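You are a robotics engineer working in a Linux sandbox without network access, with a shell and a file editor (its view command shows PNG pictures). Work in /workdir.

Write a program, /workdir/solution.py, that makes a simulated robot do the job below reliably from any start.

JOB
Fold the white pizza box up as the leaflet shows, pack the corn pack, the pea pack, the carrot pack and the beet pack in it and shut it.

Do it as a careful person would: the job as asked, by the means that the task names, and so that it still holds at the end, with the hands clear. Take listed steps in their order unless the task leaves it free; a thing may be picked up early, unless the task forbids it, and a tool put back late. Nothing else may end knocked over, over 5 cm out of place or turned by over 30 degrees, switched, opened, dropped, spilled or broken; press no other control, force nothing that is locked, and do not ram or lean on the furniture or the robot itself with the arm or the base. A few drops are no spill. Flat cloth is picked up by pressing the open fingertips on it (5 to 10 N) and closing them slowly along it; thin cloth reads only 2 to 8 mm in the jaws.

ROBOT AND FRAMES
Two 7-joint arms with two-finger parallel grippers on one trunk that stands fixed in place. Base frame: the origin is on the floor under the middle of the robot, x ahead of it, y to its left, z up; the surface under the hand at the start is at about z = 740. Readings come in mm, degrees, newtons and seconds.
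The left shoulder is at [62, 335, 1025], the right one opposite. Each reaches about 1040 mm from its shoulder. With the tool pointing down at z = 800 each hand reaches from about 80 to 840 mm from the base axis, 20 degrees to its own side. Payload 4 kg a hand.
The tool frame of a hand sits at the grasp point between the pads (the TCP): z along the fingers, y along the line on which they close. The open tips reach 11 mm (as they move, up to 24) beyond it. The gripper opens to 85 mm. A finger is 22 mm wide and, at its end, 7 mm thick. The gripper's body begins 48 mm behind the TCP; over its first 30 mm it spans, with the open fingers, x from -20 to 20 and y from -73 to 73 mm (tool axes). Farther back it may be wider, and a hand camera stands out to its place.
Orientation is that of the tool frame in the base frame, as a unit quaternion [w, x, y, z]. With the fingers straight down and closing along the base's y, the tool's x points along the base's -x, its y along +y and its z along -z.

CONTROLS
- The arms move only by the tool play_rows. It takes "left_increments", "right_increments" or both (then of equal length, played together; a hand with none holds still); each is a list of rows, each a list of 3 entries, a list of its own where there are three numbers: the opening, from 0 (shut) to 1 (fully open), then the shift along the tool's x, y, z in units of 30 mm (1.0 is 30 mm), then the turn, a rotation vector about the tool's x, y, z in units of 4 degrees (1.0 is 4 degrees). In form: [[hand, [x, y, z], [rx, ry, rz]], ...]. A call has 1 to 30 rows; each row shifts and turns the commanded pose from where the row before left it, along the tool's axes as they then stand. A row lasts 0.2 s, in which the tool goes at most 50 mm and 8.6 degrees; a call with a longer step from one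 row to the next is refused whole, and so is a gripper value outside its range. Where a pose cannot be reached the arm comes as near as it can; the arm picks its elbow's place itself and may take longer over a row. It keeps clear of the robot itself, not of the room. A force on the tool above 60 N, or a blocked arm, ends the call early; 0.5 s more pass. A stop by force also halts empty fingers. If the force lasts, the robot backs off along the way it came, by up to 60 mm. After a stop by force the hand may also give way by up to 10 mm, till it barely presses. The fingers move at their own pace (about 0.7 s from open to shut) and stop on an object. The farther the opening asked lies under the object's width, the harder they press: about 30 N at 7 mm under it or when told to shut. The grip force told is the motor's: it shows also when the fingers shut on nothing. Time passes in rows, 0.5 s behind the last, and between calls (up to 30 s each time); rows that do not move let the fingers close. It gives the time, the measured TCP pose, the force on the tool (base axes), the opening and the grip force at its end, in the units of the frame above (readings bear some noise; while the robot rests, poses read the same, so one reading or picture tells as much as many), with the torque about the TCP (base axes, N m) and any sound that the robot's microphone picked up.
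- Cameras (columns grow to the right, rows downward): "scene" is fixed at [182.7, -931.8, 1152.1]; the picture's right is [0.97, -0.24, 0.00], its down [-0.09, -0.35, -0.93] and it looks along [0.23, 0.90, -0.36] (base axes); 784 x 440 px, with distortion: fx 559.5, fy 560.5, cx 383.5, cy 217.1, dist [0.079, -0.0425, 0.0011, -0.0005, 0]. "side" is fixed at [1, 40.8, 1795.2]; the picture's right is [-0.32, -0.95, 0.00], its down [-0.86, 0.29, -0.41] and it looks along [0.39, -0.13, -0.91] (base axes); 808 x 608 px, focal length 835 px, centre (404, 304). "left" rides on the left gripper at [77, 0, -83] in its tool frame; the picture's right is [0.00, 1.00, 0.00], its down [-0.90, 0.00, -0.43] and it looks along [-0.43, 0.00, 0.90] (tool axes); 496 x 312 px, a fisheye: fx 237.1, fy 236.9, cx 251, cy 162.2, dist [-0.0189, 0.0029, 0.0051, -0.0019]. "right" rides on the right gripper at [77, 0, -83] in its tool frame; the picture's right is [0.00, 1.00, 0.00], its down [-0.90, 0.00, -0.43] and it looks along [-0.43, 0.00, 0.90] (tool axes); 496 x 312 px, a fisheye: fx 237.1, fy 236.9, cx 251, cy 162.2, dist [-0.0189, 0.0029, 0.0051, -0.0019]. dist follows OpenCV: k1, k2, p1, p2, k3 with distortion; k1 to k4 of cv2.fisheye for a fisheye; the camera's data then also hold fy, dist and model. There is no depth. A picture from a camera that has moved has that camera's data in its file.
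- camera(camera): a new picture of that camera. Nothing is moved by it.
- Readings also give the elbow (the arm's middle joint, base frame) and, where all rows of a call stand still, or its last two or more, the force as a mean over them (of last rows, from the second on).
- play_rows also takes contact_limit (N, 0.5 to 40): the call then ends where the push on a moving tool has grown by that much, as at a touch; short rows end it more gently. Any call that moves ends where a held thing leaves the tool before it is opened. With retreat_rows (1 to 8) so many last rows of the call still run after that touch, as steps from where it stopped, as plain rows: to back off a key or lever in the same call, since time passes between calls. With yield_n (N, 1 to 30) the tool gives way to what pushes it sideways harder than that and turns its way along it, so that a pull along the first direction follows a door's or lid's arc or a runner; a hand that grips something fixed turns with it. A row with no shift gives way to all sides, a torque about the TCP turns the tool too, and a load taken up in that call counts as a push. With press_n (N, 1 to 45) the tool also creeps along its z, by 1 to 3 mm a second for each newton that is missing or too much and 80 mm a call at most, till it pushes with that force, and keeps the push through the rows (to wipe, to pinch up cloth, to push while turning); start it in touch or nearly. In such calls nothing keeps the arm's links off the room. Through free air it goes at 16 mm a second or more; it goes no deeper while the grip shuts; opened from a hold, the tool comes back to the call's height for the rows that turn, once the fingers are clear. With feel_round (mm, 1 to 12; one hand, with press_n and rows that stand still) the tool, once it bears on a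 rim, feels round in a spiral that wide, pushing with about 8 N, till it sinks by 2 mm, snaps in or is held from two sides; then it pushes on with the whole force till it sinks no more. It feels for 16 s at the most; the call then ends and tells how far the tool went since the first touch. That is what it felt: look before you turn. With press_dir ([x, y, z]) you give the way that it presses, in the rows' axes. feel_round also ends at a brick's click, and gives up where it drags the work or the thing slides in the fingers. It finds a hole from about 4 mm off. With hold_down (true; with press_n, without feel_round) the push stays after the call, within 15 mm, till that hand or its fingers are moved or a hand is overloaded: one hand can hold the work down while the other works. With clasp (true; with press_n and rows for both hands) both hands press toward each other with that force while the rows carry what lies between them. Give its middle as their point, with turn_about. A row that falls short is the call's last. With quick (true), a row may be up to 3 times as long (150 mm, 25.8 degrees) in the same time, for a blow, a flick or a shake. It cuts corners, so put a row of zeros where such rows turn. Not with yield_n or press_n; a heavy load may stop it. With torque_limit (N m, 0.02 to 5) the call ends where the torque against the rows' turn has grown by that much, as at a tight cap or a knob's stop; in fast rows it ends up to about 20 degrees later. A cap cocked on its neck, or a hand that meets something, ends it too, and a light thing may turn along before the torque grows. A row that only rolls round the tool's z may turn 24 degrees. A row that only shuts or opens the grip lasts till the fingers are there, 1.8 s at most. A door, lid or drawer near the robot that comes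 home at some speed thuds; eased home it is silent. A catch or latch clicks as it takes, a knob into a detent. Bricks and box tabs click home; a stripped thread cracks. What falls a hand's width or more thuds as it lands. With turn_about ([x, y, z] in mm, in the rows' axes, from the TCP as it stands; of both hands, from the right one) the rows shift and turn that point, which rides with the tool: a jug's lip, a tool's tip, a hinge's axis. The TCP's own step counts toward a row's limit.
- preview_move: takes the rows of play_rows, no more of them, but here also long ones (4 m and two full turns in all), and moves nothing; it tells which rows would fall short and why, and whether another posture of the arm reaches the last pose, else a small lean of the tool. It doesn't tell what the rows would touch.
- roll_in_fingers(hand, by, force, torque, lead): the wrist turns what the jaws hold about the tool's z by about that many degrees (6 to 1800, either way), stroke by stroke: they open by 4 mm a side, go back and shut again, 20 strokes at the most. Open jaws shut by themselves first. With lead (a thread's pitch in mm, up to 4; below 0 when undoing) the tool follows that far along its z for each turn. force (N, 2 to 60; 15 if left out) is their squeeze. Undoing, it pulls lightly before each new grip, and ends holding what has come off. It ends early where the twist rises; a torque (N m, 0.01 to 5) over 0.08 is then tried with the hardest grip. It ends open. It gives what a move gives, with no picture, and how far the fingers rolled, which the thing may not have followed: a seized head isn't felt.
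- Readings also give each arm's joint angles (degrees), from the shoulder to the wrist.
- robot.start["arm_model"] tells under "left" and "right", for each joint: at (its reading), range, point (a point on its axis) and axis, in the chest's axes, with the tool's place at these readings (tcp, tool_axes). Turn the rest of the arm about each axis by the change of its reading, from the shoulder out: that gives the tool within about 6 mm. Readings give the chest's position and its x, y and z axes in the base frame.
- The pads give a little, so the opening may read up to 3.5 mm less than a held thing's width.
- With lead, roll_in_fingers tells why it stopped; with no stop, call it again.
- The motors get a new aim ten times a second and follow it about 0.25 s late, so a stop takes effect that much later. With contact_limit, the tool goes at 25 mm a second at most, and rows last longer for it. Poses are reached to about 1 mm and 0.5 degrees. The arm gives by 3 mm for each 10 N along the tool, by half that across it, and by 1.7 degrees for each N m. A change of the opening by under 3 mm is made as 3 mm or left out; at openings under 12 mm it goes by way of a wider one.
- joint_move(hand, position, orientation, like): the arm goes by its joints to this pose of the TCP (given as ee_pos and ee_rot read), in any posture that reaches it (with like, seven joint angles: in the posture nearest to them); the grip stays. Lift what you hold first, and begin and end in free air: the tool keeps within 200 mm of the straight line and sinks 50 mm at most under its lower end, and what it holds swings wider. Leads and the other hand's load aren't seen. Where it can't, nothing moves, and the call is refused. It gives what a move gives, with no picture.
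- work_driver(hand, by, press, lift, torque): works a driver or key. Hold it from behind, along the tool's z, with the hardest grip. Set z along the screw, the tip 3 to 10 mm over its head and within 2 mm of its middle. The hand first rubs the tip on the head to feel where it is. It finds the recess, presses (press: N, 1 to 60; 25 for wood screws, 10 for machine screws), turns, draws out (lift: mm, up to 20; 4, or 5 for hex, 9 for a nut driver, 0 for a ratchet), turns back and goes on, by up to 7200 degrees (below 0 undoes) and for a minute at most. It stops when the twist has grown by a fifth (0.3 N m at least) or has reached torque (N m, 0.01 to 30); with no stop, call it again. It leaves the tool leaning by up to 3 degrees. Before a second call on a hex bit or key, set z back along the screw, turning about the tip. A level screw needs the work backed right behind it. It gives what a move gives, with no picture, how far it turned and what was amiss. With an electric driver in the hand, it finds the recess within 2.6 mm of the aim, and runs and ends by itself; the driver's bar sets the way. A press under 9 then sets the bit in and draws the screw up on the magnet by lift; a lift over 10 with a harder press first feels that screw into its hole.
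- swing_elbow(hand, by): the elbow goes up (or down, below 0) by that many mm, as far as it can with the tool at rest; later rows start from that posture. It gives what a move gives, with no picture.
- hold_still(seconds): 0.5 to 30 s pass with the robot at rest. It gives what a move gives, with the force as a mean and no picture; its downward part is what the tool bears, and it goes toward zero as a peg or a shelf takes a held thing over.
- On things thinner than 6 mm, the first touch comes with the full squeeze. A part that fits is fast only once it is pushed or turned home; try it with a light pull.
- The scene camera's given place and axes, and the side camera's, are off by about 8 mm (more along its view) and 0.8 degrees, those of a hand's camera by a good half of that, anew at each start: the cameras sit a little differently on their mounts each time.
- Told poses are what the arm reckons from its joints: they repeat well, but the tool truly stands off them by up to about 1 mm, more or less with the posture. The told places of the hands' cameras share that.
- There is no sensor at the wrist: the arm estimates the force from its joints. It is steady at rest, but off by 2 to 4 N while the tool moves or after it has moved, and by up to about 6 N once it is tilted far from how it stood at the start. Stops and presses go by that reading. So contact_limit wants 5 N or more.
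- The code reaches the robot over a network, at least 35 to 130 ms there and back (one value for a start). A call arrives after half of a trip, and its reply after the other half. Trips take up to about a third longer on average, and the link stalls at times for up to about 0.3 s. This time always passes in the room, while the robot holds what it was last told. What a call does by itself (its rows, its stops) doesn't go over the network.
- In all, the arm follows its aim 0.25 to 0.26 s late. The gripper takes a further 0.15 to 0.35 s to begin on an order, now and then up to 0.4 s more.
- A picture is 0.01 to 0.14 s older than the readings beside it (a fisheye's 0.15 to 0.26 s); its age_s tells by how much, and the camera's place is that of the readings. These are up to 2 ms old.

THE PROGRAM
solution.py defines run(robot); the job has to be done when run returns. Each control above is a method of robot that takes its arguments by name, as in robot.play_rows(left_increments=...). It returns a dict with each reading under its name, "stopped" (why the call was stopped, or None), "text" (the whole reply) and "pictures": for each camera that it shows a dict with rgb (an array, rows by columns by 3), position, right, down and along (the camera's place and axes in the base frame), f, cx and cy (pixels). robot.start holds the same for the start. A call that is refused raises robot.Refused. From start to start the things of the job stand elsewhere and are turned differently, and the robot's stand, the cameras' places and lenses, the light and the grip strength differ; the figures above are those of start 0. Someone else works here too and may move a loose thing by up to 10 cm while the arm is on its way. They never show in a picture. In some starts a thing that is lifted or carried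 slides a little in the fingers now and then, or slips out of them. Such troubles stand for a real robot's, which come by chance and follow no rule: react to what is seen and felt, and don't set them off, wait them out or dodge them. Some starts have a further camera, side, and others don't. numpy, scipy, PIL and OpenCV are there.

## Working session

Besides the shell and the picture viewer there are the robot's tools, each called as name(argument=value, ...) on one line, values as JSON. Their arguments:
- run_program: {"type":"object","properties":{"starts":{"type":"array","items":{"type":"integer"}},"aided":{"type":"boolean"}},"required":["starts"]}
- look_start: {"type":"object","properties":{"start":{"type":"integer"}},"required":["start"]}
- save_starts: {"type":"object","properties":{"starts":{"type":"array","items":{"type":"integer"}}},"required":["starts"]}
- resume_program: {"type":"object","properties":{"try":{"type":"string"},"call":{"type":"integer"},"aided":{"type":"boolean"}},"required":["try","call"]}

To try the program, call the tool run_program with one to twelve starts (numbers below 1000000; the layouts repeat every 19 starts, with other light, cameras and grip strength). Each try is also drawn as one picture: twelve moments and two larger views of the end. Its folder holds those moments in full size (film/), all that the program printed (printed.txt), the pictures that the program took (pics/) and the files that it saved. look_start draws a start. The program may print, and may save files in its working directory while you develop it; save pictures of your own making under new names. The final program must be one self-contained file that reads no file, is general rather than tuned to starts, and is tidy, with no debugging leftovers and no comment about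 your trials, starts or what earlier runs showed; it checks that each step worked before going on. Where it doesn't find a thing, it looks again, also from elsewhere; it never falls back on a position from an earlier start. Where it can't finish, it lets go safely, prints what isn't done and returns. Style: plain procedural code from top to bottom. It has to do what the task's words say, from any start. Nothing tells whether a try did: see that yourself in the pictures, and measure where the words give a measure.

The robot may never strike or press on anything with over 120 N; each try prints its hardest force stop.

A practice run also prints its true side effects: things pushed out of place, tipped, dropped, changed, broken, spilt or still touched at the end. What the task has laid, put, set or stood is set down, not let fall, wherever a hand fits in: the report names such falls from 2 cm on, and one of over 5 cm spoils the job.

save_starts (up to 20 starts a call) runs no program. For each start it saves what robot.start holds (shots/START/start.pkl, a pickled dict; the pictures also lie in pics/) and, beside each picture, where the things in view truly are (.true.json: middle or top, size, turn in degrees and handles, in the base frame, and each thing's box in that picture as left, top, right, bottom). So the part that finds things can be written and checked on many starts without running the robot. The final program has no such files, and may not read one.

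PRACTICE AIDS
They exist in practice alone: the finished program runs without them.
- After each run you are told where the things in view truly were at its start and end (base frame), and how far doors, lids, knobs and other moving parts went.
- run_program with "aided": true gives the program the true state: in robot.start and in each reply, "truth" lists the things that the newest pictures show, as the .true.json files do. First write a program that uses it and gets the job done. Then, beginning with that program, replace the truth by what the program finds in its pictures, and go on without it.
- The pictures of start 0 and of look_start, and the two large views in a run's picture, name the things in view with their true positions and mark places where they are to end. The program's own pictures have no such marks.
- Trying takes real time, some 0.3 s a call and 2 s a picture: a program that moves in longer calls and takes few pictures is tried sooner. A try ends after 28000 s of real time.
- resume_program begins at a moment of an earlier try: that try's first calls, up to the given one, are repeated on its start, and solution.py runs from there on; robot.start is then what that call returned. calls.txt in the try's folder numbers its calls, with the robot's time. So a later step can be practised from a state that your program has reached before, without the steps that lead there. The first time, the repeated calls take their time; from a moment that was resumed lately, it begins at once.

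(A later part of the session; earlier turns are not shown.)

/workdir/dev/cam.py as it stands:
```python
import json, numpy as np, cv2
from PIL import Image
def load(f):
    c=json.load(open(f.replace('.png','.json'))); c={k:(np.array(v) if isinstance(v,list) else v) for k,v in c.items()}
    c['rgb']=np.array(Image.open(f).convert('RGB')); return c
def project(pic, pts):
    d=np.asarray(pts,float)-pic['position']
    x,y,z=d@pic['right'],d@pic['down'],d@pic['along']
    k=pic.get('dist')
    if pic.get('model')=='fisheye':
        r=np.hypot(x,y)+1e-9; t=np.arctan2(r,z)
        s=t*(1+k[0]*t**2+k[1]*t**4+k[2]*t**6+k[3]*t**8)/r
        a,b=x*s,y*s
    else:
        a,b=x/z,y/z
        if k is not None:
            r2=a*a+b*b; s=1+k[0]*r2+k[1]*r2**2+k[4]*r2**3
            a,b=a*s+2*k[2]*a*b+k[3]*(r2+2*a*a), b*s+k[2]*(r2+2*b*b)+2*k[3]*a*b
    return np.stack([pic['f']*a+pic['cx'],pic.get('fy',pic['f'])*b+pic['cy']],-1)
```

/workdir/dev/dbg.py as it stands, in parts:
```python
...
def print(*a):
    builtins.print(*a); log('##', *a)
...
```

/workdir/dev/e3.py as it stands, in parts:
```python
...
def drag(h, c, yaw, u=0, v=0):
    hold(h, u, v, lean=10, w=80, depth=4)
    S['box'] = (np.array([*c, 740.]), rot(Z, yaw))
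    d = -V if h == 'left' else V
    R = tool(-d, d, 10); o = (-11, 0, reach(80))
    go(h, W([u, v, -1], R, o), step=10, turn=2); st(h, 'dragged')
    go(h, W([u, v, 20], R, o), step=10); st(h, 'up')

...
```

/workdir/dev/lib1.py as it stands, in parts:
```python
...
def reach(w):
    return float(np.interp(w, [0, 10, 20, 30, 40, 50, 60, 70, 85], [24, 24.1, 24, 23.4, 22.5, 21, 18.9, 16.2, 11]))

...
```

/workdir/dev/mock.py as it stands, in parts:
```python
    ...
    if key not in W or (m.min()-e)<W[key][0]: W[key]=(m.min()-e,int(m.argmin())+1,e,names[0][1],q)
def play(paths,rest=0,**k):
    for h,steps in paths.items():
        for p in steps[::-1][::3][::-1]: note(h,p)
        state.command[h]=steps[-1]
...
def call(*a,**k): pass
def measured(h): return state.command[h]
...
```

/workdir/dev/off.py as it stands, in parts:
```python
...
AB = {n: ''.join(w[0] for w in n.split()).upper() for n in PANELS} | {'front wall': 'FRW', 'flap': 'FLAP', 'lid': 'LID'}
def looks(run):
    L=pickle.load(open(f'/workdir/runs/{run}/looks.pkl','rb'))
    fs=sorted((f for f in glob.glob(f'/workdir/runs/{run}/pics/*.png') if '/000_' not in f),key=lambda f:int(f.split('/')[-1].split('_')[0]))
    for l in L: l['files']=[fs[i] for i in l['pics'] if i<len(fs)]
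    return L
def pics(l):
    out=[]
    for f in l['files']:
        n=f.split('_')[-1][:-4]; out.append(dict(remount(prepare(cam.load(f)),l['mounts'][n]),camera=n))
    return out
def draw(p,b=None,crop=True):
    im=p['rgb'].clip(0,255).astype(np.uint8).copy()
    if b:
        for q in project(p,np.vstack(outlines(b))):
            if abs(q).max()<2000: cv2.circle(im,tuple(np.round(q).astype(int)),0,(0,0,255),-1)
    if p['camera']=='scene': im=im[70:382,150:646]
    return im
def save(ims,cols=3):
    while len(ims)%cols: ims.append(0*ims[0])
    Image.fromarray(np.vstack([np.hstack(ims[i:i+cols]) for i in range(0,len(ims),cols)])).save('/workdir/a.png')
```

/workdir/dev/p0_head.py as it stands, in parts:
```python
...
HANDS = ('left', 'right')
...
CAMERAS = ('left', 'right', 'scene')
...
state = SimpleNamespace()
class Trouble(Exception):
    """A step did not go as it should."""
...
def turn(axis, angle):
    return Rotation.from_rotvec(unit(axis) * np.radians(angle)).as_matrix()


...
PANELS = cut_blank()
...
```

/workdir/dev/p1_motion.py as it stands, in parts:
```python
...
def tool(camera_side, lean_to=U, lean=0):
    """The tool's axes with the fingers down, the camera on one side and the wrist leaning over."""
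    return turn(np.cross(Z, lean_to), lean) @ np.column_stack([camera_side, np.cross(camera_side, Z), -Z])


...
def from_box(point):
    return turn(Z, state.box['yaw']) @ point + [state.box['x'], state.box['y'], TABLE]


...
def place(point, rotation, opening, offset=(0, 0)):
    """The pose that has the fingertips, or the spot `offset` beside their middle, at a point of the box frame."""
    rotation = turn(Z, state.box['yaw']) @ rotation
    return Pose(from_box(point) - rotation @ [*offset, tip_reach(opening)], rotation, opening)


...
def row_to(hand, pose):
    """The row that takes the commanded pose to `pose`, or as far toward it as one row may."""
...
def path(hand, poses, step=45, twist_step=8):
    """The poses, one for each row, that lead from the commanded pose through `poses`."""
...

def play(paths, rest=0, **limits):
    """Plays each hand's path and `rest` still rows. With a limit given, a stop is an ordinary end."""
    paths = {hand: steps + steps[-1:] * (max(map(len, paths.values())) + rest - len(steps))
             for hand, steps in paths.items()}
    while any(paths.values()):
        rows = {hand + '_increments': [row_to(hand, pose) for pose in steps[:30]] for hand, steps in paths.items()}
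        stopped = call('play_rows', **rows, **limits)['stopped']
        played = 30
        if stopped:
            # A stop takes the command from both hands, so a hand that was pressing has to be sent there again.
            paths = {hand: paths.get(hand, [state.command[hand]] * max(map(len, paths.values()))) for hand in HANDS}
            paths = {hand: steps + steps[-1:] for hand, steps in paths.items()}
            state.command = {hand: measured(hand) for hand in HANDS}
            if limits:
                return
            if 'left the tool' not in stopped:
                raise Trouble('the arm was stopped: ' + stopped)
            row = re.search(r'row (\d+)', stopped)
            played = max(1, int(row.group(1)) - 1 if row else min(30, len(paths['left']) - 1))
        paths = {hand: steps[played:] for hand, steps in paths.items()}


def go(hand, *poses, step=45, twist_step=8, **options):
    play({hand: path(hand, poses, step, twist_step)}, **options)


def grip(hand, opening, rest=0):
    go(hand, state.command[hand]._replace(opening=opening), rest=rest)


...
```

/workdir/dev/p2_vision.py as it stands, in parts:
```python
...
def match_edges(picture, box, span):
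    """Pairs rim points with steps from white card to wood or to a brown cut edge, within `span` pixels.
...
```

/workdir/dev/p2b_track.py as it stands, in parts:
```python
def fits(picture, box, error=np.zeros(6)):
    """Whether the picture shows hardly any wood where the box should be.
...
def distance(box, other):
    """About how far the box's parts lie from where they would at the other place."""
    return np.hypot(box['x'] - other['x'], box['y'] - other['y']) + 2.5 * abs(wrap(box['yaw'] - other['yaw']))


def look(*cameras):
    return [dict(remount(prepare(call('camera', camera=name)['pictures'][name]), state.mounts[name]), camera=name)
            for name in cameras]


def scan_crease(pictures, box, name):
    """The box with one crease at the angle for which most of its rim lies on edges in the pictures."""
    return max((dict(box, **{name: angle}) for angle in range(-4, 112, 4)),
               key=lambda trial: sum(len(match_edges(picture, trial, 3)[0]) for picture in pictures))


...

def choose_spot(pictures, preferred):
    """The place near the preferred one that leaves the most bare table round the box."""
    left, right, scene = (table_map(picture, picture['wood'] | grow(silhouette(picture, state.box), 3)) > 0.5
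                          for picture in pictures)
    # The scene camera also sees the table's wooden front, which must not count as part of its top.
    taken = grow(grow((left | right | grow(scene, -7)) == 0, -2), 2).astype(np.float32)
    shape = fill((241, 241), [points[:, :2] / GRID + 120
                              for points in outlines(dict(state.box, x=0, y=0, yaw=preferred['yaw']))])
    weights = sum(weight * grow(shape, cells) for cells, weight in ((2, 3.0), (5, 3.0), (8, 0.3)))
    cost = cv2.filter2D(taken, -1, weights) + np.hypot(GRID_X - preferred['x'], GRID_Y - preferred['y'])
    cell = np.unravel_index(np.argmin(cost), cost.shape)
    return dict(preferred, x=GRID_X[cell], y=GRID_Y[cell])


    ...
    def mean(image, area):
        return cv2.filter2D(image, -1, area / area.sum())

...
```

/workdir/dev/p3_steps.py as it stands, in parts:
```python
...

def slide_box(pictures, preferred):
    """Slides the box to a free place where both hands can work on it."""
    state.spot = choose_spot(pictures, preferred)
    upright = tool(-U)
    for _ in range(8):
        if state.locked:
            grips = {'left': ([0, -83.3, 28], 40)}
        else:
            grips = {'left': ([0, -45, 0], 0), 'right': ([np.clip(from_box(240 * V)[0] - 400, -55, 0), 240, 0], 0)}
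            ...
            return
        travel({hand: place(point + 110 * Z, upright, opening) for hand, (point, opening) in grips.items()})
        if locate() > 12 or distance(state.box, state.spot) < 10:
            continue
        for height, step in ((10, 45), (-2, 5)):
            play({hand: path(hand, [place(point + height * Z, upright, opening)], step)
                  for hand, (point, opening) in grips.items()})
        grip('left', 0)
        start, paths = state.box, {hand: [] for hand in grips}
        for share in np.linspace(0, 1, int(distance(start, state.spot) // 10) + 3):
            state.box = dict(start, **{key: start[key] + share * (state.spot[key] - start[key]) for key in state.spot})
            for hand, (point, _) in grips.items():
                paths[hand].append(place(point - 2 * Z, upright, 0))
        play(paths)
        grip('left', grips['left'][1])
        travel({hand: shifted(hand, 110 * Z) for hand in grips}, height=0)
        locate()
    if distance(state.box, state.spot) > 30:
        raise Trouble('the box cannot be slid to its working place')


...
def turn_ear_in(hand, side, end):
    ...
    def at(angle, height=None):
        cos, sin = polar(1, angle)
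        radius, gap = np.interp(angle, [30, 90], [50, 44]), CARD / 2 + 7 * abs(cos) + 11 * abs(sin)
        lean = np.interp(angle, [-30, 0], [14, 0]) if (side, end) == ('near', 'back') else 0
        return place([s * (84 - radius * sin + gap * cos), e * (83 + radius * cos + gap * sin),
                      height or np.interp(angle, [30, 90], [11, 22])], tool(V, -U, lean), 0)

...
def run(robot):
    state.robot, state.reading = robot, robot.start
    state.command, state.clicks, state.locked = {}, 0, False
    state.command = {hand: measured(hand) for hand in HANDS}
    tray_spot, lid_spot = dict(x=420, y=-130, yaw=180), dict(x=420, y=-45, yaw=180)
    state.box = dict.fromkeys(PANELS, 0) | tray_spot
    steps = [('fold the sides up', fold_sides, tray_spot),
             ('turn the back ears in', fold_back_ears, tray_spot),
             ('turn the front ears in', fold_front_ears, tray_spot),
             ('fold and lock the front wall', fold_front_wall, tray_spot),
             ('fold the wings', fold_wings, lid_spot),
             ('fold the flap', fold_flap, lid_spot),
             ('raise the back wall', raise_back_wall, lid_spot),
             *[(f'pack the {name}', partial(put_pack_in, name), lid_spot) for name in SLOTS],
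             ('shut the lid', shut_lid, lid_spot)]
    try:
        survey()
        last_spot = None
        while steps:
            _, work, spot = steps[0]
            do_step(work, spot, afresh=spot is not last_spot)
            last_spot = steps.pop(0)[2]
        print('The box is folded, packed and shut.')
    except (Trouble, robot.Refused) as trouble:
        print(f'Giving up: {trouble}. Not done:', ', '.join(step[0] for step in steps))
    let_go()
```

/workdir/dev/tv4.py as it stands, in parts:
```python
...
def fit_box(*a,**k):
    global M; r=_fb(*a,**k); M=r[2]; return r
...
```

View /workdir/a.png

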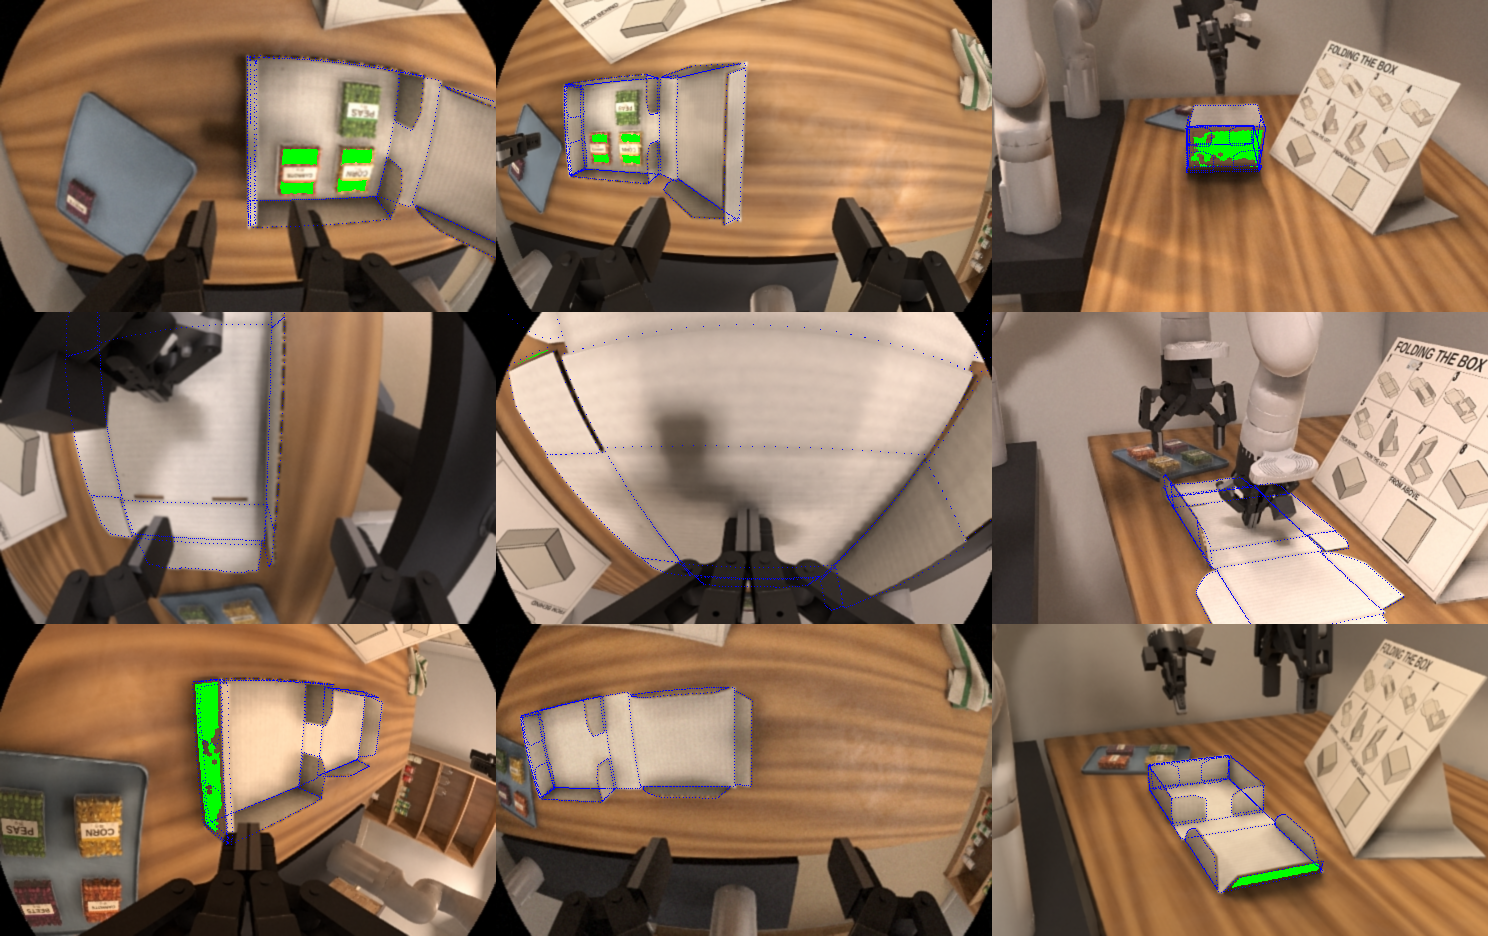

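```bash
cd /workdir && ./lg 4 "LOOK|##|SPOT" | head -24; ./lg 6 "LOOK|##|SPOT" | head -12; ./lg 6 | grep -A8 -m1 "^171"; for s in 1 7; do ./lg $s "LOOK" | grep -E "[A-Z][+-][0-9][0-9]"; done
```

```text
  LOOK 0 425.5,-131.2/190.8 moved 0.4  err -0.5,0.8/-0.2  (0.1s) 
  SPOT 472.0 -120.0 mounts [-0.8 -0.5  1.6 -0.3  0.2 -0.4] [ 0.9 -5.6 -9.4 -0.4 -0.5 -0. ] [-3.6 -0.3 10.8  0.6  0.6  0.7]
  LOOK 1 425.3,-131.7/190.8 moved 0.7  err -0.7,0.3/-0.2  (0.1s) 
  LOOK 2 447.2,-123.6/186.4 moved 41.1  err 0.2,0.4/0.4  (0.1s) 
  LOOK 3 447.3,-123.7/186.4 moved 0.2  err 0.3,0.3/0.4  (0.1s) 
  LOOK 4 458.7,-121.8/183.9 moved 23.1  err -0.3,0.2/-0.1  (0.1s) 
  LOOK 5 458.8,-121.8/183.9 moved 0.1  err -0.2,0.2/-0.1  (0.1s) 
  LOOK 6 460.1,-121.5/183.5 moved 20.8  err 0.1,0.5/-0.5  (0.1s) 
  LOOK 7 460.0,-121.6/183.5 moved 0.1  err 0.0,0.4/-0.5  (0.1s) 
  LOOK 8 464.0,-121.3/182.6 moved 14.7  err 0.0,-0.3/-0.4  (0.1s) 
  LOOK 9 464.1,-121.2/182.6 moved 0.1  err 0.1,-0.2/-0.4  (0.1s) 
  LOOK 10 467.1,-120.8/181.9 moved 9.8  err 0.1,0.2/-0.1  (0.1s) 
  LOOK 11 467.2,-120.3/181.9 moved 0.7  err 0.2,0.7/-0.1  (0.1s) 
  LOOK 12 467.2,-120.1/182.0 moved 0.3 NS:-2  err -0.8,0.9/-0.0  (0.3s) 
  LOOK 13 471.4,-120.3/181.0 moved 6.5  err -0.6,0.7/0.0  (0.1s) 
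## Setback: the box does not look as it should
  LOOK 15 467.9,-125.1/181.0 moved 5.9  err -0.1,0.9/0.0 NFE+7 NBE+6 (0.1s) 
  SPOT 468.0 -120.0 mounts [-0.8 -0.5  1.6 -0.3  0.2 -0.4] [ 0.9 -5.6 -9.4 -0.4 -0.5 -0. ] [-3.6 -0.3 10.8  0.6  0.6  0.7]
  LOOK 16 467.7,-125.4/181.1 moved 0.4  err -0.3,0.6/0.1 NFE+7 NBE+6 (0.1s) 
## Setback: the box does not look as it should
  LOOK 18 466.9,-128.5/181.1 moved 3.5  err -0.1,0.5/0.1 NFE+7 NBE+6 (0.1s) 
  SPOT 468.0 -124.0 mounts [-0.8 -0.5  1.6 -0.3  0.2 -0.4] [ 0.9 -5.6 -9.4 -0.4 -0.5 -0. ] [-3.6 -0.3 10.8  0.6  0.6  0.7]
  LOOK 19 466.8,-128.4/181.1 moved 0.1  err -0.2,0.6/0.1 NFE+7 NBE+6 (0.1s) 
## Setback: the box does not look as it should
  LOOK 0 337.3,-161.8/177.7 moved 0.1  err 0.3,0.2/-0.3  (0.1s) 
  SPOT 372.0 -136.0 mounts [ 3.1  0.6  3.4  0.   0.1 -0.1] [-2.6  2.7  0.6 -0.3 -0.1  0.2] [ 4.5  3.6 11.3 -0.2 -0.5  0.4]
  LOOK 1 337.0,-162.2/177.7 moved 0.5  err -0.0,-0.2/-0.3  (0.1s) 
  LOOK 2 367.0,-140.3/179.7 moved 7.3  err 0.0,0.7/-0.3  (0.1s) 
  LOOK 3 367.0,-140.0/179.7 moved 0.3  err -0.0,1.0/-0.3  (0.1s) 
  LOOK 4 366.8,-139.7/179.7 moved 0.4 NS:-1  err -0.2,1.3/-0.3  (0.3s) 
  LOOK 5 369.7,-139.8/178.8 moved 5.2  err -0.3,0.2/-0.2  (0.1s) 
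  LOOK 6 369.5,-139.6/178.9 moved 0.6 NS:133  err -0.5,0.4/-0.1 NS+49 NFE+6 NBE+6 (0.3s) 
  LOOK 7 368.1,-140.4/178.8 moved 1.9  err 0.1,0.6/-0.2 NS+57 NFE+6 NBE+6 (0.1s) 
  LOOK 8 368.4,-140.6/178.9 moved 0.4 FS:-0  err -0.6,1.4/-0.1 NS+58 NFE+6 NBE+6 (0.3s) 
  LOOK 9 368.4,-141.6/178.7 moved 1.4  err -0.6,0.4/-0.3 NS+58 NFE+6 NBE+6 (0.2s) 
  LOOK 10 369.3,-142.2/178.7 moved 1.1 FS:84  err 0.3,0.8/-0.3 NS+57 NFE+6 NBE+6 (0.3s) 
171 240s tries:3 R tip 59,91,106 F -1,-1,-2 w0.0  
  LOOK 20 397.7,-133.5/180.0 moved 0.5 NBE:4  err -0.3,0.5/0.0 NS+58 NFE+6 (0.3s) 
175 243s turn_ear_in:12 R tip 121,120,13 F 1,-0,6 w0.0  
176 250s turn_ear_in:13 R tip 55,46,20 F 2,-1,-0 w0.0 NS=77 NBE=158 box=399,-134/180 
177 250s turn_ear_in:13 R tip 55,46,20 F 2,-1,-0 w0.0  
178 254s turn_ear_in:14 R tip 43,108,79 F -0,-3,-2 w0.0 NBE=89 
179 255s tries:3 R tip 59,90,103 F 2,-1,-0 w0.0  
  LOOK 21 398.4,-133.7/180.0 moved 0.9 NBE:-2  err -0.6,0.3/-0.0 NS+65 NFE+6 NBE-92 (0.4s) 
183 258s turn_ear_in:12 R tip 119,119,11 F 0,-1,-1 w0.0  
  LOOK 8 395.9,-134.4/178.9 moved 0.5 NS:94  err -1.1,0.6/-0.1 NS+10 (0.3s) 
  LOOK 32 427.3,-44.3/178.9 moved 8.6  err 0.3,-0.3/-0.1 NW+25 (0.1s) 
  LOOK 36 429.3,-49.1/178.0 moved 3.2  err -0.7,-0.1/0.0 FW+16 (0.1s) 
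  LOOK 32 414.0,-43.9/179.0 moved 8.4  err 0.0,-0.9/-0.0 IW-8 NW+23 (0.1s) 
  LOOK 36 417.2,-48.5/178.5 moved 3.0  err 1.2,-0.5/0.5 IW-8 FW+16 (0.1s) 
```

```bash
cd /workdir && cat > /tmp/v.py <<'E'
exec(open('/workdir/dev/off.py').read())
ims=[]
for run,i in (('039_start1',8),('039_start4',14),('039_start6',6)):
    l=looks(run)[i]; P=pics(l); n=l['names'][0]
    b=fit_box(P,l['before'],(),spans=(16,6))[0]; print(run,np.array([b[k]-l['truth'][k] for k in('x','y','yaw')]))
    for p in P: print(' ',p['camera'][0],*['%d'%len(match_edges(p,dict(b,**{n:a}),3)[0]) for a in range(60,112,4)])
    t=l['truth']
    for p in P:
        im=draw(dict(p,camera='x'),t)
        for q in match_edges(p,t,3)[1]: cv2.circle(im,tuple(np.round(q).astype(int)),1,(0,255,0),-1)
        ims.append(im[70:382,150:646] if p['camera']=='scene' else im)
save(ims)
E
python3 /tmp/v.py; ./lg 4 slide_box | head -22
```

```text
039_start1 [-0.76  0.71 -0.29]
  l 81 82 81 83 87 116 132 107 94 90 78 77 78
  r 66 66 66 66 66 66 66 66 66 66 67 67 67
  s 233 236 237 253 290 290 290 291 298 355 296 290 279
039_start4 [-0.33  0.92  0.06]
  l 82 83 83 85 89 103 120 100 88 82 79 78 78
  r 94 93 93 94 94 95 95 94 95 93 92 92 91
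  s 287 348 286 284 280 286 287 286 287 284 305 340 339
039_start6 [-0.6   0.52 -0.14]
  l 81 82 81 83 88 93 120 101 93 82 79 79 79
  r 70 70 70 70 70 70 70 70 70 70 70 70 71
  s 278 307 294 283 287 284 283 287 283 281 334 334 336
28 49s slide_box:11 L tip 0,-46,110 F 0,-0,2 w0.0 R tip 0,240,110 F -0,-1,1 w0.0  
32 51s slide_box:15 L tip 0,-44,11 F 1,-1,1 w0.0 R tip -0,240,10 F -0,0,-0 w0.0  
33 52s slide_box:15 L tip -0,-44,2 F 2,-2,9 w0.0 R tip -0,240,3 F 2,-0,12 w0.0  
34 53s slide_box:17 L tip -0,-44,2 F 2,-2,9 w0.0  
35 55s slide_box:23 L tip 2,-42,3 F 5,0,8 w0.0 R tip -3,242,3 F -1,3,10 w0.0 box=447,-124/187 
36 56s slide_box:24 L tip 2,-42,3 F 5,-0,7 w0.0 box=448,-124/187 
37 58s slide_box:25 L tip -0,-45,109 F 1,-1,2 w0.0 R tip -0,240,108 F 0,-0,1 w0.0 box=447,-124/186 
41 60s slide_box:11 L tip -0,-45,110 F -1,-0,0 w0.0 R tip -0,240,111 F 0,-0,1 w0.0  
45 61s slide_box:15 L tip 1,-45,11 F -0,1,-0 w0.0 R tip 0,240,10 F -0,-0,1 w0.0  
46 63s slide_box:15 L tip 1,-45,3 F 2,-2,10 w0.0 R tip 0,240,3 F 3,0,12 w0.0  
47 63s slide_box:17 L tip 1,-45,3 F 2,-2,11 w0.0  
48 65s slide_box:23 L tip 2,-42,2 F 7,0,8 w0.0 R tip -3,242,3 F -1,2,10 w0.0 box=459,-122/184 
49 66s slide_box:24 L tip 2,-42,2 F 7,0,8 w0.0  
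50 68s slide_box:25 L tip -0,-45,108 F -0,0,-0 w0.0 R tip 0,240,108 F 0,-0,1 w0.0  
54 70s slide_box:11 L tip -0,-45,109 F 1,-0,1 w0.0 R tip 0,241,110 F 0,-0,2 w0.0  
58 72s slide_box:15 L tip 1,-45,11 F 1,0,1 w0.0 R tip 0,239,10 F 0,0,1 w0.0  
59 73s slide_box:15 L tip 1,-45,3 F 2,-1,8 w0.0 R tip 0,240,3 F 2,1,12 w0.0  
60 73s slide_box:17 L tip 1,-45,3 F 2,-1,8 w0.0  
61 75s slide_box:23 L tip 2,-43,3 F 6,0,6 w0.0 R tip -3,241,3 F -1,1,11 w0.0 box=460,-122/184 
62 76s slide_box:24 L tip 2,-43,3 F 6,1,6 w0.0  
63 78s slide_box:25 L tip 0,-45,109 F 1,-1,0 w0.0 R tip 0,239,108 F 0,1,0 w0.0  
67 80s slide_box:11 L tip -0,-45,110 F -1,1,-0 w0.0 R tip -0,240,110 F -0,0,1 w0.0  
```

View /workdir/a.png

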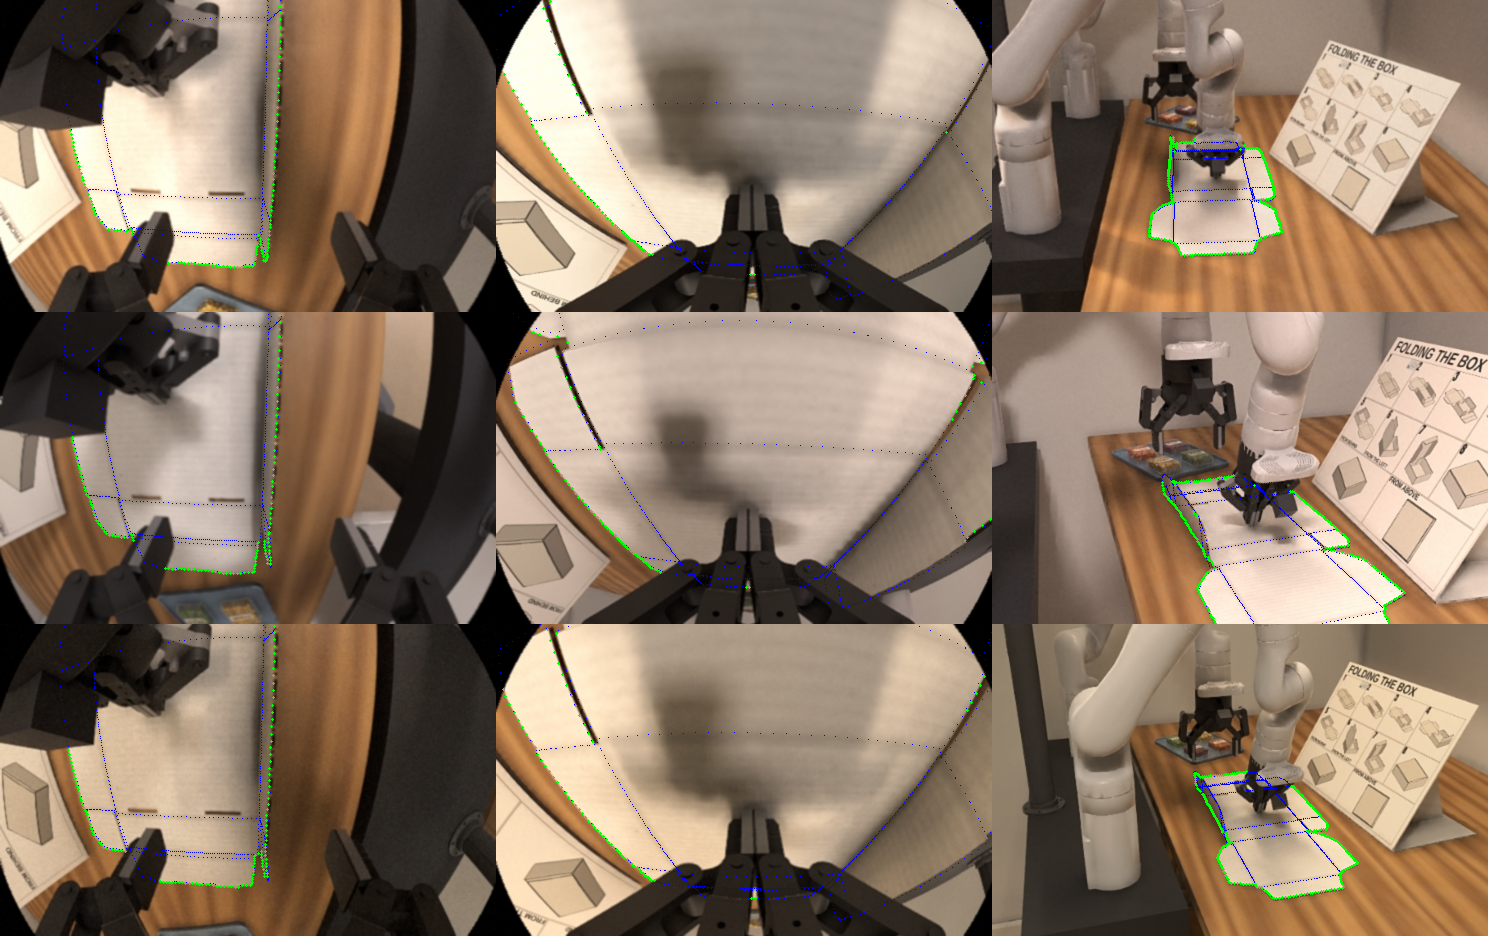

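```bash
cd /workdir && python3 - <<'E'
s=open('dev/p2b_track.py').read()
a=s.index("def scan_crease("); b=s.index("def choose_spot(")
s=s[:a]+'''def support(pictures, box):
    """How much of the edges in the pictures lies on the box's rims."""
    return sum(len(np.unique(match_edges(picture, box, 3)[1] // 6, axis=0)) for picture in pictures)


def follow_box(pictures, box, creases):
    """The box fitted to the pictures from a first guess; the named creases may stand at any angle."""
    springy = ('back wall', 'lid', 'flap') if state.locked else ('near side', 'far side')
    loose = [name for name in springy if box[name] > 8]
    box = fit_box(pictures, box, () if creases else loose, spans=(16, 6))[0]
    for name in creases:
        box = max((box | {name: angle} for angle in range(-4, 112, 4)), key=partial(support, pictures))
    return fit_box(pictures, box, sorted({*loose, *creases}), spans=(6, 3))[0]


def locate(*creases, pictures=None):
    """Finds the box again and measures the named creases. Returns how far the box has moved."""
    pictures = pictures or look(*CAMERAS)
    before = state.box
    box = follow_box(pictures, before, creases)
    if not all(fits(picture, box) for picture in pictures):
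        elsewhere = search_box(pictures, before, before['yaw'] + np.arange(-48, 49, 4))
        box = max(box, follow_box(pictures, elsewhere, creases), key=partial(support, pictures))
    if support(pictures, box) < 80:
        raise Trouble('the box does not look as it should')
    state.box = box
    return distance(box, before)


'''+s[b:]
open('dev/p2b_track.py','w').write(s)
s=open('dev/p3_steps.py').read()
a=s.index("        start, paths = state.box, {hand: [] for hand in grips}"); b=s.index("        grip('left', grips['left'][1])")
s=s[:a]+"        drag({hand: point - 2 * Z for hand, (point, _) in grips.items()})\n"+s[b:]
s=s.replace('''def slide_box(''','''def drag(points):
    """With the hands on their points of the box, turns it and then shifts it: done apart, both slip less."""
    middle = np.mean(list(points.values()), axis=0)
    stations = [dict(zip('xy', from_box(middle) - turn(Z, yaw) @ middle), yaw=yaw)
                for yaw in np.linspace(state.box['yaw'], state.spot['yaw'], 4)]
    poses = {hand: [] for hand in points}
    for station in [*stations, state.spot]:
        state.box = state.box | station
        for hand, point in points.items():
            poses[hand].append(place(point, tool(-U), 0))
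    play({hand: path(hand, poses[hand], step=8, twist_step=4) for hand in points})


def slide_box(''')
open('dev/p3_steps.py','w').write(s)
E
cat > dev/tv2.py <<'E'
exec(open('/workdir/dev/off.py').read())
_sb=search_box
def search_box(*a):
    global SR; SR=True; return _sb(*a)
for run in sys.argv[1:]:
    E=[]; N=[]; t0=time.time()
    for i,l in enumerate(looks(run)):
        if l['kind']!='box': continue
        if 'back wall' in l['names'] and run<'036': break
        t=l['truth']; state.box=l['before']
        if state.box['near side']>100 or run=='036_start9' and i>44: continue
        state.locked=l['locked']; P=pics(l); SR=False
        try: locate(*l['names'],pictures=P)
        except Trouble: print(i,'LOST',support(P,t),[fits(p,t) for p in P]); continue
        b=state.box; e=[b[k]-t[k] for k in('x','y','yaw')]; E.append(e); N.append(support(P,b))
        bad=['%s%s %.0f/%.0f'%('*'*(n in l['names']),AB[n],b[n],t[n]) for n in PANELS if abs(b[n]-t[n])>(4 if n in l['names'] else 10) and l['age'].get(n,9)<4 and (b[n]!=l['before'][n])]
        if bad or SR or max(map(abs,e))>2: print(' ',i,'S'*SR,np.array(e),N[-1],*bad)
    print(run,'mean',np.mean(E,0),'sd',np.std(E,0),'min support',min(N),'%.1fs'%((time.time()-t0)/len(E)))
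E
export OMP_NUM_THREADS=1; (timeout 500 python3 dev/tv2.py 035_start2 035_start3 035_start11 036_start5 036_start9 > /tmp/a.txt &  timeout 500 python3 dev/tv2.py 036_start14 039_start1 039_start4 039_start6 039_start7 > /tmp/b.txt; wait); cat /tmp/a.txt /tmp/b.txt
./rs 039_start6 131 "
def at(angle,lean=0):
    s=e=1
    cos, sin = polar(1, angle)
    radius, gap = np.interp(angle, [30, 90], [50, 44]), CARD / 2 + 7 * abs(cos) + 11 * abs(sin)
    return place([s * (84 - radius * sin + gap * cos), e * (83 + radius * cos + gap * sin), np.interp(angle, [30, 90], [11, 22])], tool(V, -U, lean), 0)
go('right', *map(at, (-15, 0, 15, 30, 45, *np.linspace(60, 158, 7))), step=12)
print(state.reading['text'][:900], state.reading['stopped'])
"
```

```text
  9  [ 0.03 -0.04 -0.17] 260 NS 57/20
  31  [ 0.18  0.39 -0.03] 427 *IW -7/90
035_start2 mean [ 0.34 -0.07 -0.07] sd [0.44 0.52 0.29] min support 203 0.3s
  28  [ 0.04 -0.24 -0.11] 352 *IW -10/98
035_start3 mean [ 0.35 -0.04  0.06] sd [0.63 0.66 0.32] min support 178 0.3s
  26  [ 0.27  1.22 -0.16] 406 *IW -15/90
035_start11 mean [0.28 0.31 0.03] sd [0.39 0.68 0.28] min support 190 0.3s
  43 S [ 1.35 36.76 -0.27] 130 LID 29/15
  46  [ 0.19  2.07 -0.24] 312
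  48  [ 0.91  2.56 -0.22] 317
036_start5 mean [ 0.28  1.23 -0.03] sd [0.5  5.1  0.29] min support 130 0.3s
  35  [ 2.12 -0.41 -0.81] 303
036_start9 mean [-0.09  0.31 -0.16] sd [0.62 0.64 0.34] min support 193 0.3s
  43  [1.14 1.03 0.09] 266 *FLAP 52/56
  46  [ 0.28  0.34 -0.06] 189 FLAP 45/55
  47 S [-0.52  1.49 -0.37] 324
  48 S [-0.53  1.48 -0.38] 323
  49 S [-0.55  1.44 -0.36] 324
036_start14 mean [-0.29  0.33  0.01] sd [0.52 0.49 0.26] min support 189 0.3s
  43  [ 0.29 -2.5  -0.49] 218
  54 S [ 0.2   1.32 -0.45] 231
  55  [ 0.27  2.08 -0.41] 286
  56 S [-0.03  1.53 -0.28] 290
  58 S [ 0.08  1.64 -0.33] 292
  60 S [-0.39  2.43 -0.15] 281
039_start1 mean [-0.18  0.64 -0.2 ] sd [0.34 0.91 0.24] min support 164 0.3s
039_start4 mean [-0.23  0.39 -0.05] sd [0.36 0.38 0.24] min support 298 0.2s
039_start6 mean [-0.07  0.52 -0.25] sd [0.19 0.47 0.08] min support 236 0.2s
  41 S [0.22 0.7  0.55] 261
  43 S [0.4  0.54 0.45] 256
  45 S [0.43 0.48 0.46] 267
  47 S [0.43 0.47 0.49] 265
039_start7 mean [0.17 0.12 0.13] sd [0.5  0.64 0.33] min support 193 0.4s
1150 solution.py
```

resume_program(try="039_start6", call=131)

```text
start 6: the program ran to its end; ended at 185 s after 1 calls; force stops 0; side effects: sampler is still touched; picture: runs/040_start6/film.png
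truly, at the start (base frame, mm): white pizza box middle [337.0, -162.0, 741.0], turned 178.0 degrees; corn pack middle [379.0, 330.0, 753.0], turned -159.0 degrees; white pizza box inside top [337.0, -164.0, 743.0], turned 178.0 degrees; pea pack middle [305.0, 305.0, 753.0], turned -164.0 degrees; carrot pack middle [409.0, 239.0, 753.0], turned -166.0 degrees; beet pack middle [335.0, 214.0, 753.0], turned -160.0 degrees; white pizza box front wall middle [342.0, -51.0, 741.0], turned to -0.0 degrees (shut 90.0, open 0.0); white pizza box wall top middle [343.0, -22.0, 741.0], turned to -0.0 degrees (shut 90.0, open 0.0); white pizza box inner wall middle [344.0, 6.0, 741.0], turned to -0.0 degrees (shut 90.0, open 0.0); white pizza box left front ear middle [448.0, -54.0, 741.0], turned to -0.0 degrees (shut 90.0, open 0.0); white pizza box right front ear middle [235.0, -46.0, 741.0], turned to -0.0 degrees (shut 90.0, open 0.0); white pizza box left side middle [444.0, -167.0, 741.0], turned to -0.0 degrees (shut 90.0, open 0.0); white pizza box right side middle [230.0, -158.0, 741.0], turned to -0.0 degrees (shut 90.0, open 0.0); box folding leaflet middle [643.0, -182.0, 873.0], turned -85.0 degrees; pack tray middle [357.0, 272.0, 745.0], turned -162.0 degrees; white pizza box back wall middle [332.0, -274.0, 741.0], turned to -0.0 degrees (shut 90.0, open 0.0)
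truly, at the end (base frame, mm): white pizza box middle [370.0, -143.0, 741.0], turned 179.0 degrees; corn pack middle [379.0, 330.0, 753.0], turned -159.0 degrees; white pizza box inside top [370.0, -144.0, 743.0], turned 179.0 degrees; pea pack middle [305.0, 305.0, 753.0], turned -164.0 degrees; carrot pack middle [409.0, 239.0, 753.0], turned -166.0 degrees; beet pack middle [335.0, 214.0, 753.0], turned -160.0 degrees; white pizza box right back ear middle [281.0, -252.0, 766.0], turned to -3.9 degrees (shut 90.0, open 0.0); white pizza box front wall middle [373.0, -31.0, 742.0], turned to 0.0 degrees (shut 90.0, open 0.0); white pizza box right side middle [285.0, -141.0, 766.0], turned to 82.3 degrees (shut 90.0, open 0.0); white pizza box left side middle [457.0, -144.0, 766.0], turned to 77.0 degrees (shut 90.0, open 0.0); white pizza box right lid wing middle [269.0, -362.0, 742.0], turned to 0.0 degrees (shut 90.0, open 0.0); white pizza box wall top middle [373.0, -2.0, 742.0], turned to -0.0 degrees (shut 90.0, open 0.0); white pizza box back wall middle [368.0, -254.0, 742.0], turned to 0.0 degrees (shut 90.0, open 0.0); white pizza box left front ear middle [460.0, -32.0, 766.0], turned to -1.3 degrees (shut 90.0, open 0.0); white pizza box right front ear middle [285.0, -28.0, 766.0], turned to -6.3 degrees (shut 90.0, open 0.0); white pizza box left back ear middle [428.0, -228.0, 772.0], turned to 89.0 degrees (shut 90.0, open 0.0)
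truly, parts that move: white pizza box front wall turns from 90 (shut) to 0 (open) degrees: -0 at the start, -0 to -0 on the way, 0 at the end; white pizza box wall top turns from 90 (shut) to 0 (open) degrees: -0 at the start, -0 to -0 on the way, -0 at the end; white pizza box inner wall turns from 90 (shut) to 0 (open) degrees: -0 at the start, -0 to -0 on the way, -0 at the end; white pizza box left front ear turns from 90 (shut) to 0 (open) degrees: -0 at the start, -14.5 to -0 on the way, -1.3 at the end; white pizza box right front ear turns from 90 (shut) to 0 (open) degrees: -0 at the start, -17.9 to -0 on the way, -6.3 at the end; white pizza box left side turns from 90 (shut) to 0 (open) degrees: -0 at the start, -0 to 141.5 on the way, 77 at the end; white pizza box right side turns from 90 (shut) to 0 (open) degrees: -0 at the start, -0 to 142.5 on the way, 82.3 at the end; white pizza box back wall turns from 90 (shut) to 0 (open) degrees: -0 at the start, -0 to -0 on the way, 0 at the end
clock: 184.5
left_ee_pos: [371.3, -107.2, 768.7]
left_ee_rot: [-0.154, -0.679, 0.701, -0.156]
left_ft_force: [-4.0, 5.3, 28.0]
left_ft_torque: [0.26, 0.13, 0.01]
left_gripper_width: 0.0
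left_grasp_force: 30.0
left_joint angles: [24.2, 48.9, -30.2, 107.7, 19.4, 10.7, 31.6]
left_elbow: [349.8, 206.9, 1303.9]
right_ee_pos: [257.0, -264.5, 775.3]
right_ee_rot: [-0.035, -0.697, 0.715, 0.036]
right_ft_force: [-1.6, 0.5, -0.1]
right_ft_torque: [-0.06, -0.02, 0.05]
right_gripper_width: 0.0
right_grasp_force: 28.7
right_joint angles: [22.2, 28.3, 8.8, 145.0, -24.8, 13.8, -81.2]
right_elbow: [248.0, -258.9, 1395.1]
right hand out of reach, approached as far as the arm can: row 2 (row 2: joint 4 at its end (1 is at the shoulder); short by 4.0 mm and 6.0 degrees)
right joints allow a turn about the tool's z of: [100.0, -360.0]
chest position: [-0.4, 0.3, 1024.8]
chest axes: [[1.0, 0.0, 0.0004], [0.0 None
```

```bash
cd /workdir && python3 - <<'E'
s=open('dev/p2b_track.py').read()
a=s.index("def support("); b=s.index("def locate(")
s=s[:a]+'''def support(pictures, box, span=3):
    """How much of the edges in the pictures lies on the box's rims."""
    return sum(len(np.unique(match_edges(picture, box, span)[1] // 6, axis=0)) for picture in pictures)


def follow_box(pictures, box, creases):
    """The box fitted to the pictures from a first guess; the named creases may stand at any angle."""
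    springy = ('back wall', 'lid', 'flap') if state.locked else ('near side', 'far side')
    loose = sorted({*creases, *(name for name in springy if box[name] > 8)})
    for spans in ((16, 6), (6, 3)):
        for name in creases:
            box = max((box | {name: angle} for angle in range(-4, 112, 4)), key=partial(support, pictures, span=spans[1]))
        box = fit_box(pictures, box, loose, spans=spans)[0]
    return box


'''+s[b:]
open('dev/p2b_track.py','w').write(s)
s=open('dev/p3_steps.py').read()
s=s.replace("np.interp(angle, [-30, 0], [14, 0])","np.interp(angle, [-30, 45], [22, 0])").replace("tool(V, -U, lean), 0)","tool(V, -V, lean), 0)")
open('dev/p3_steps.py','w').write(s)
s=open('dev/p1_motion.py').read()
a=s.index("def play("); b=s.index("def go(")
s=s[:a]+'''def play(paths, rest=0, **limits):
    """Plays each hand's path and `rest` still rows. With a limit given, a stop is an ordinary end."""
    count = max(map(len, paths.values())) + rest
    paths = {hand: steps + steps[-1:] * (count - len(steps)) for hand, steps in paths.items()}
    while count > 0:
        rows = {hand + '_increments': [row_to(hand, pose) for pose in steps[:30]] for hand, steps in paths.items()}
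        reply, played = call('play_rows', **rows, **limits), min(30, count)
        short = dict(re.findall(r'(left|right) hand out of reach.*?row (\\d+)', reply['text']))
        if reply['stopped']:
            # A stop takes the command from both hands, so a hand that was pressing has to be sent there again.
            paths = {hand: paths.get(hand, [state.command[hand]] * count) for hand in HANDS}
            state.command = {hand: measured(hand) for hand in HANDS}
            if limits:
                return
            if 'left the tool' not in reply['stopped']:
                raise Trouble('the arm was stopped: ' + reply['stopped'])
            row = re.search(r'row (\\d+)', reply['stopped'])
            played = max(1, int(row.group(1)) - 1) if row else played
            paths, count = {hand: steps + steps[-1:] for hand, steps in paths.items()}, count + 1
        elif short:
            played = min(map(int, short.values()))
            for hand, steps in paths.items():
                state.command[hand] = measured(hand) if hand in short else steps[played - 1]
                if np.linalg.norm(state.command[hand].position - steps[played - 1].position) > 15:
                    raise Trouble(f'the {hand} arm is at the end of its reach')
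        paths, count = {hand: steps[played:] for hand, steps in paths.items()}, count - played


'''+s[b:]
open('dev/p1_motion.py','w').write(s)
E
export OMP_NUM_THREADS=1; (timeout 500 python3 dev/tv2.py 035_start2 035_start3 035_start11 036_start5 036_start9 > /tmp/a.txt &  timeout 500 python3 dev/tv2.py 036_start14 039_start1 039_start4 039_start6 039_start7 > /tmp/b.txt; wait); cat /tmp/a.txt /tmp/b.txt | grep -v IW;  timeout 300 python3 dev/mock.py "[(365,-180,-90),(365,-130,-45),(485,-130,-45)]"; ./mk
```

```text
  9  [ 0.03 -0.04 -0.17] 260 NS 57/20
035_start2 mean [ 0.34 -0.08 -0.07] sd [0.45 0.52 0.29] min support 203 0.4s
035_start3 mean [ 0.36 -0.03  0.06] sd [0.64 0.67 0.32] min support 178 0.4s
035_start11 mean [0.28 0.31 0.03] sd [0.39 0.68 0.28] min support 190 0.4s
  46  [ 0.19  2.07 -0.24] 312
  48  [ 0.91  2.56 -0.22] 317
036_start5 mean [ 0.26  0.5  -0.04] sd [0.48 0.91 0.29] min support 179 0.4s
  35  [ 2.12 -0.41 -0.81] 303
036_start9 mean [-0.07  0.33 -0.17] sd [0.63 0.64 0.34] min support 193 0.4s
  43  [1.16 1.03 0.09] 264 *FLAP 52/56
  47 S [-0.52  1.49 -0.37] 324
  48 S [-0.54  1.43 -0.38] 327
  49 S [-0.55  1.43 -0.36] 325
036_start14 mean [-0.29  0.33  0.01] sd [0.52 0.49 0.26] min support 188 0.5s
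  43  [ 0.27 -3.03 -0.53] 217
  54 S [ 0.2   1.32 -0.45] 231
  55  [ 0.27  2.08 -0.41] 286
  56 S [-0.02  1.53 -0.29] 289
  58 S [ 0.07  1.63 -0.33] 292
  60 S [-0.39  2.43 -0.15] 281
039_start1 mean [-0.18  0.66 -0.19] sd [0.34 0.92 0.24] min support 164 0.4s
039_start4 mean [-0.23  0.39 -0.05] sd [0.37 0.38 0.24] min support 298 0.3s
039_start6 mean [-0.07  0.52 -0.25] sd [0.18 0.47 0.08] min support 236 0.3s
  41 S [0.22 0.68 0.55] 259
  43 S [0.4  0.52 0.45] 256
  45 S [0.44 0.51 0.46] 266
  47 S [0.43 0.48 0.49] 264
039_start7 mean [0.17 0.12 0.13] sd [0.5  0.63 0.33] min support 193 0.5s
[[-175. -126. -175.    2. -175. -117. -175.]
 [ 175.  126.  175.  145.  175.  117.  175.]]
== 365 -180 -90
right fold_back_ears turn_ear_in margin -2 j4 err 2 line 13 [  27.   32.   -5.  145.   53.   22. -175.]
== 365 -130 -45
right fold_back_ears turn_ear_in margin 2 j4 err 0 line 13 [  34.   29.    8.  143.   17.   13. -133.]
== 485 -130 -45
1139 solution.py
```

```bash
cd /workdir && python3 - <<'E'
s=open('dev/p3_steps.py').read()
s=s.replace("np.interp(angle, [-30, 45], [22, 0])","np.interp(angle, [-30, 15], [12, 0])")
s=s.replace("""    tray_spot, lid_spot = dict(x=420, y=-130, yaw=180), dict(x=420, y=-45, yaw=180)
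    state.box = dict.fromkeys(PANELS, 0) | tray_spot
    steps = [('fold the sides up', fold_sides, tray_spot),""","""    blank_spot, tray_spot, lid_spot = (dict(x=x, y=y, yaw=180) for x, y in ((420, -130), (430, -120), (420, -45)))
    state.box = dict.fromkeys(PANELS, 0) | blank_spot
    steps = [('fold the sides up', fold_sides, blank_spot),""")
open('dev/p3_steps.py','w').write(s)
E
timeout 300 python3 dev/mock.py "[(395,-180,-90),(385,-130,-45)]"; ./mk
```

```text
[[-175. -126. -175.    2. -175. -117. -175.]
 [ 175.  126.  175.  145.  175.  117.  175.]]
== 395 -180 -90
right fold_back_ears turn_ear_in margin -0 j4 err 0 line 12 [  21.   30.   -4.  145.   52.   17. -166.]
== 385 -130 -45
right fold_back_ears turn_ear_in margin 2 j4 err 0 line 13 [  32.   29.   10.  143.    4.   11. -118.]
1139 solution.py
```

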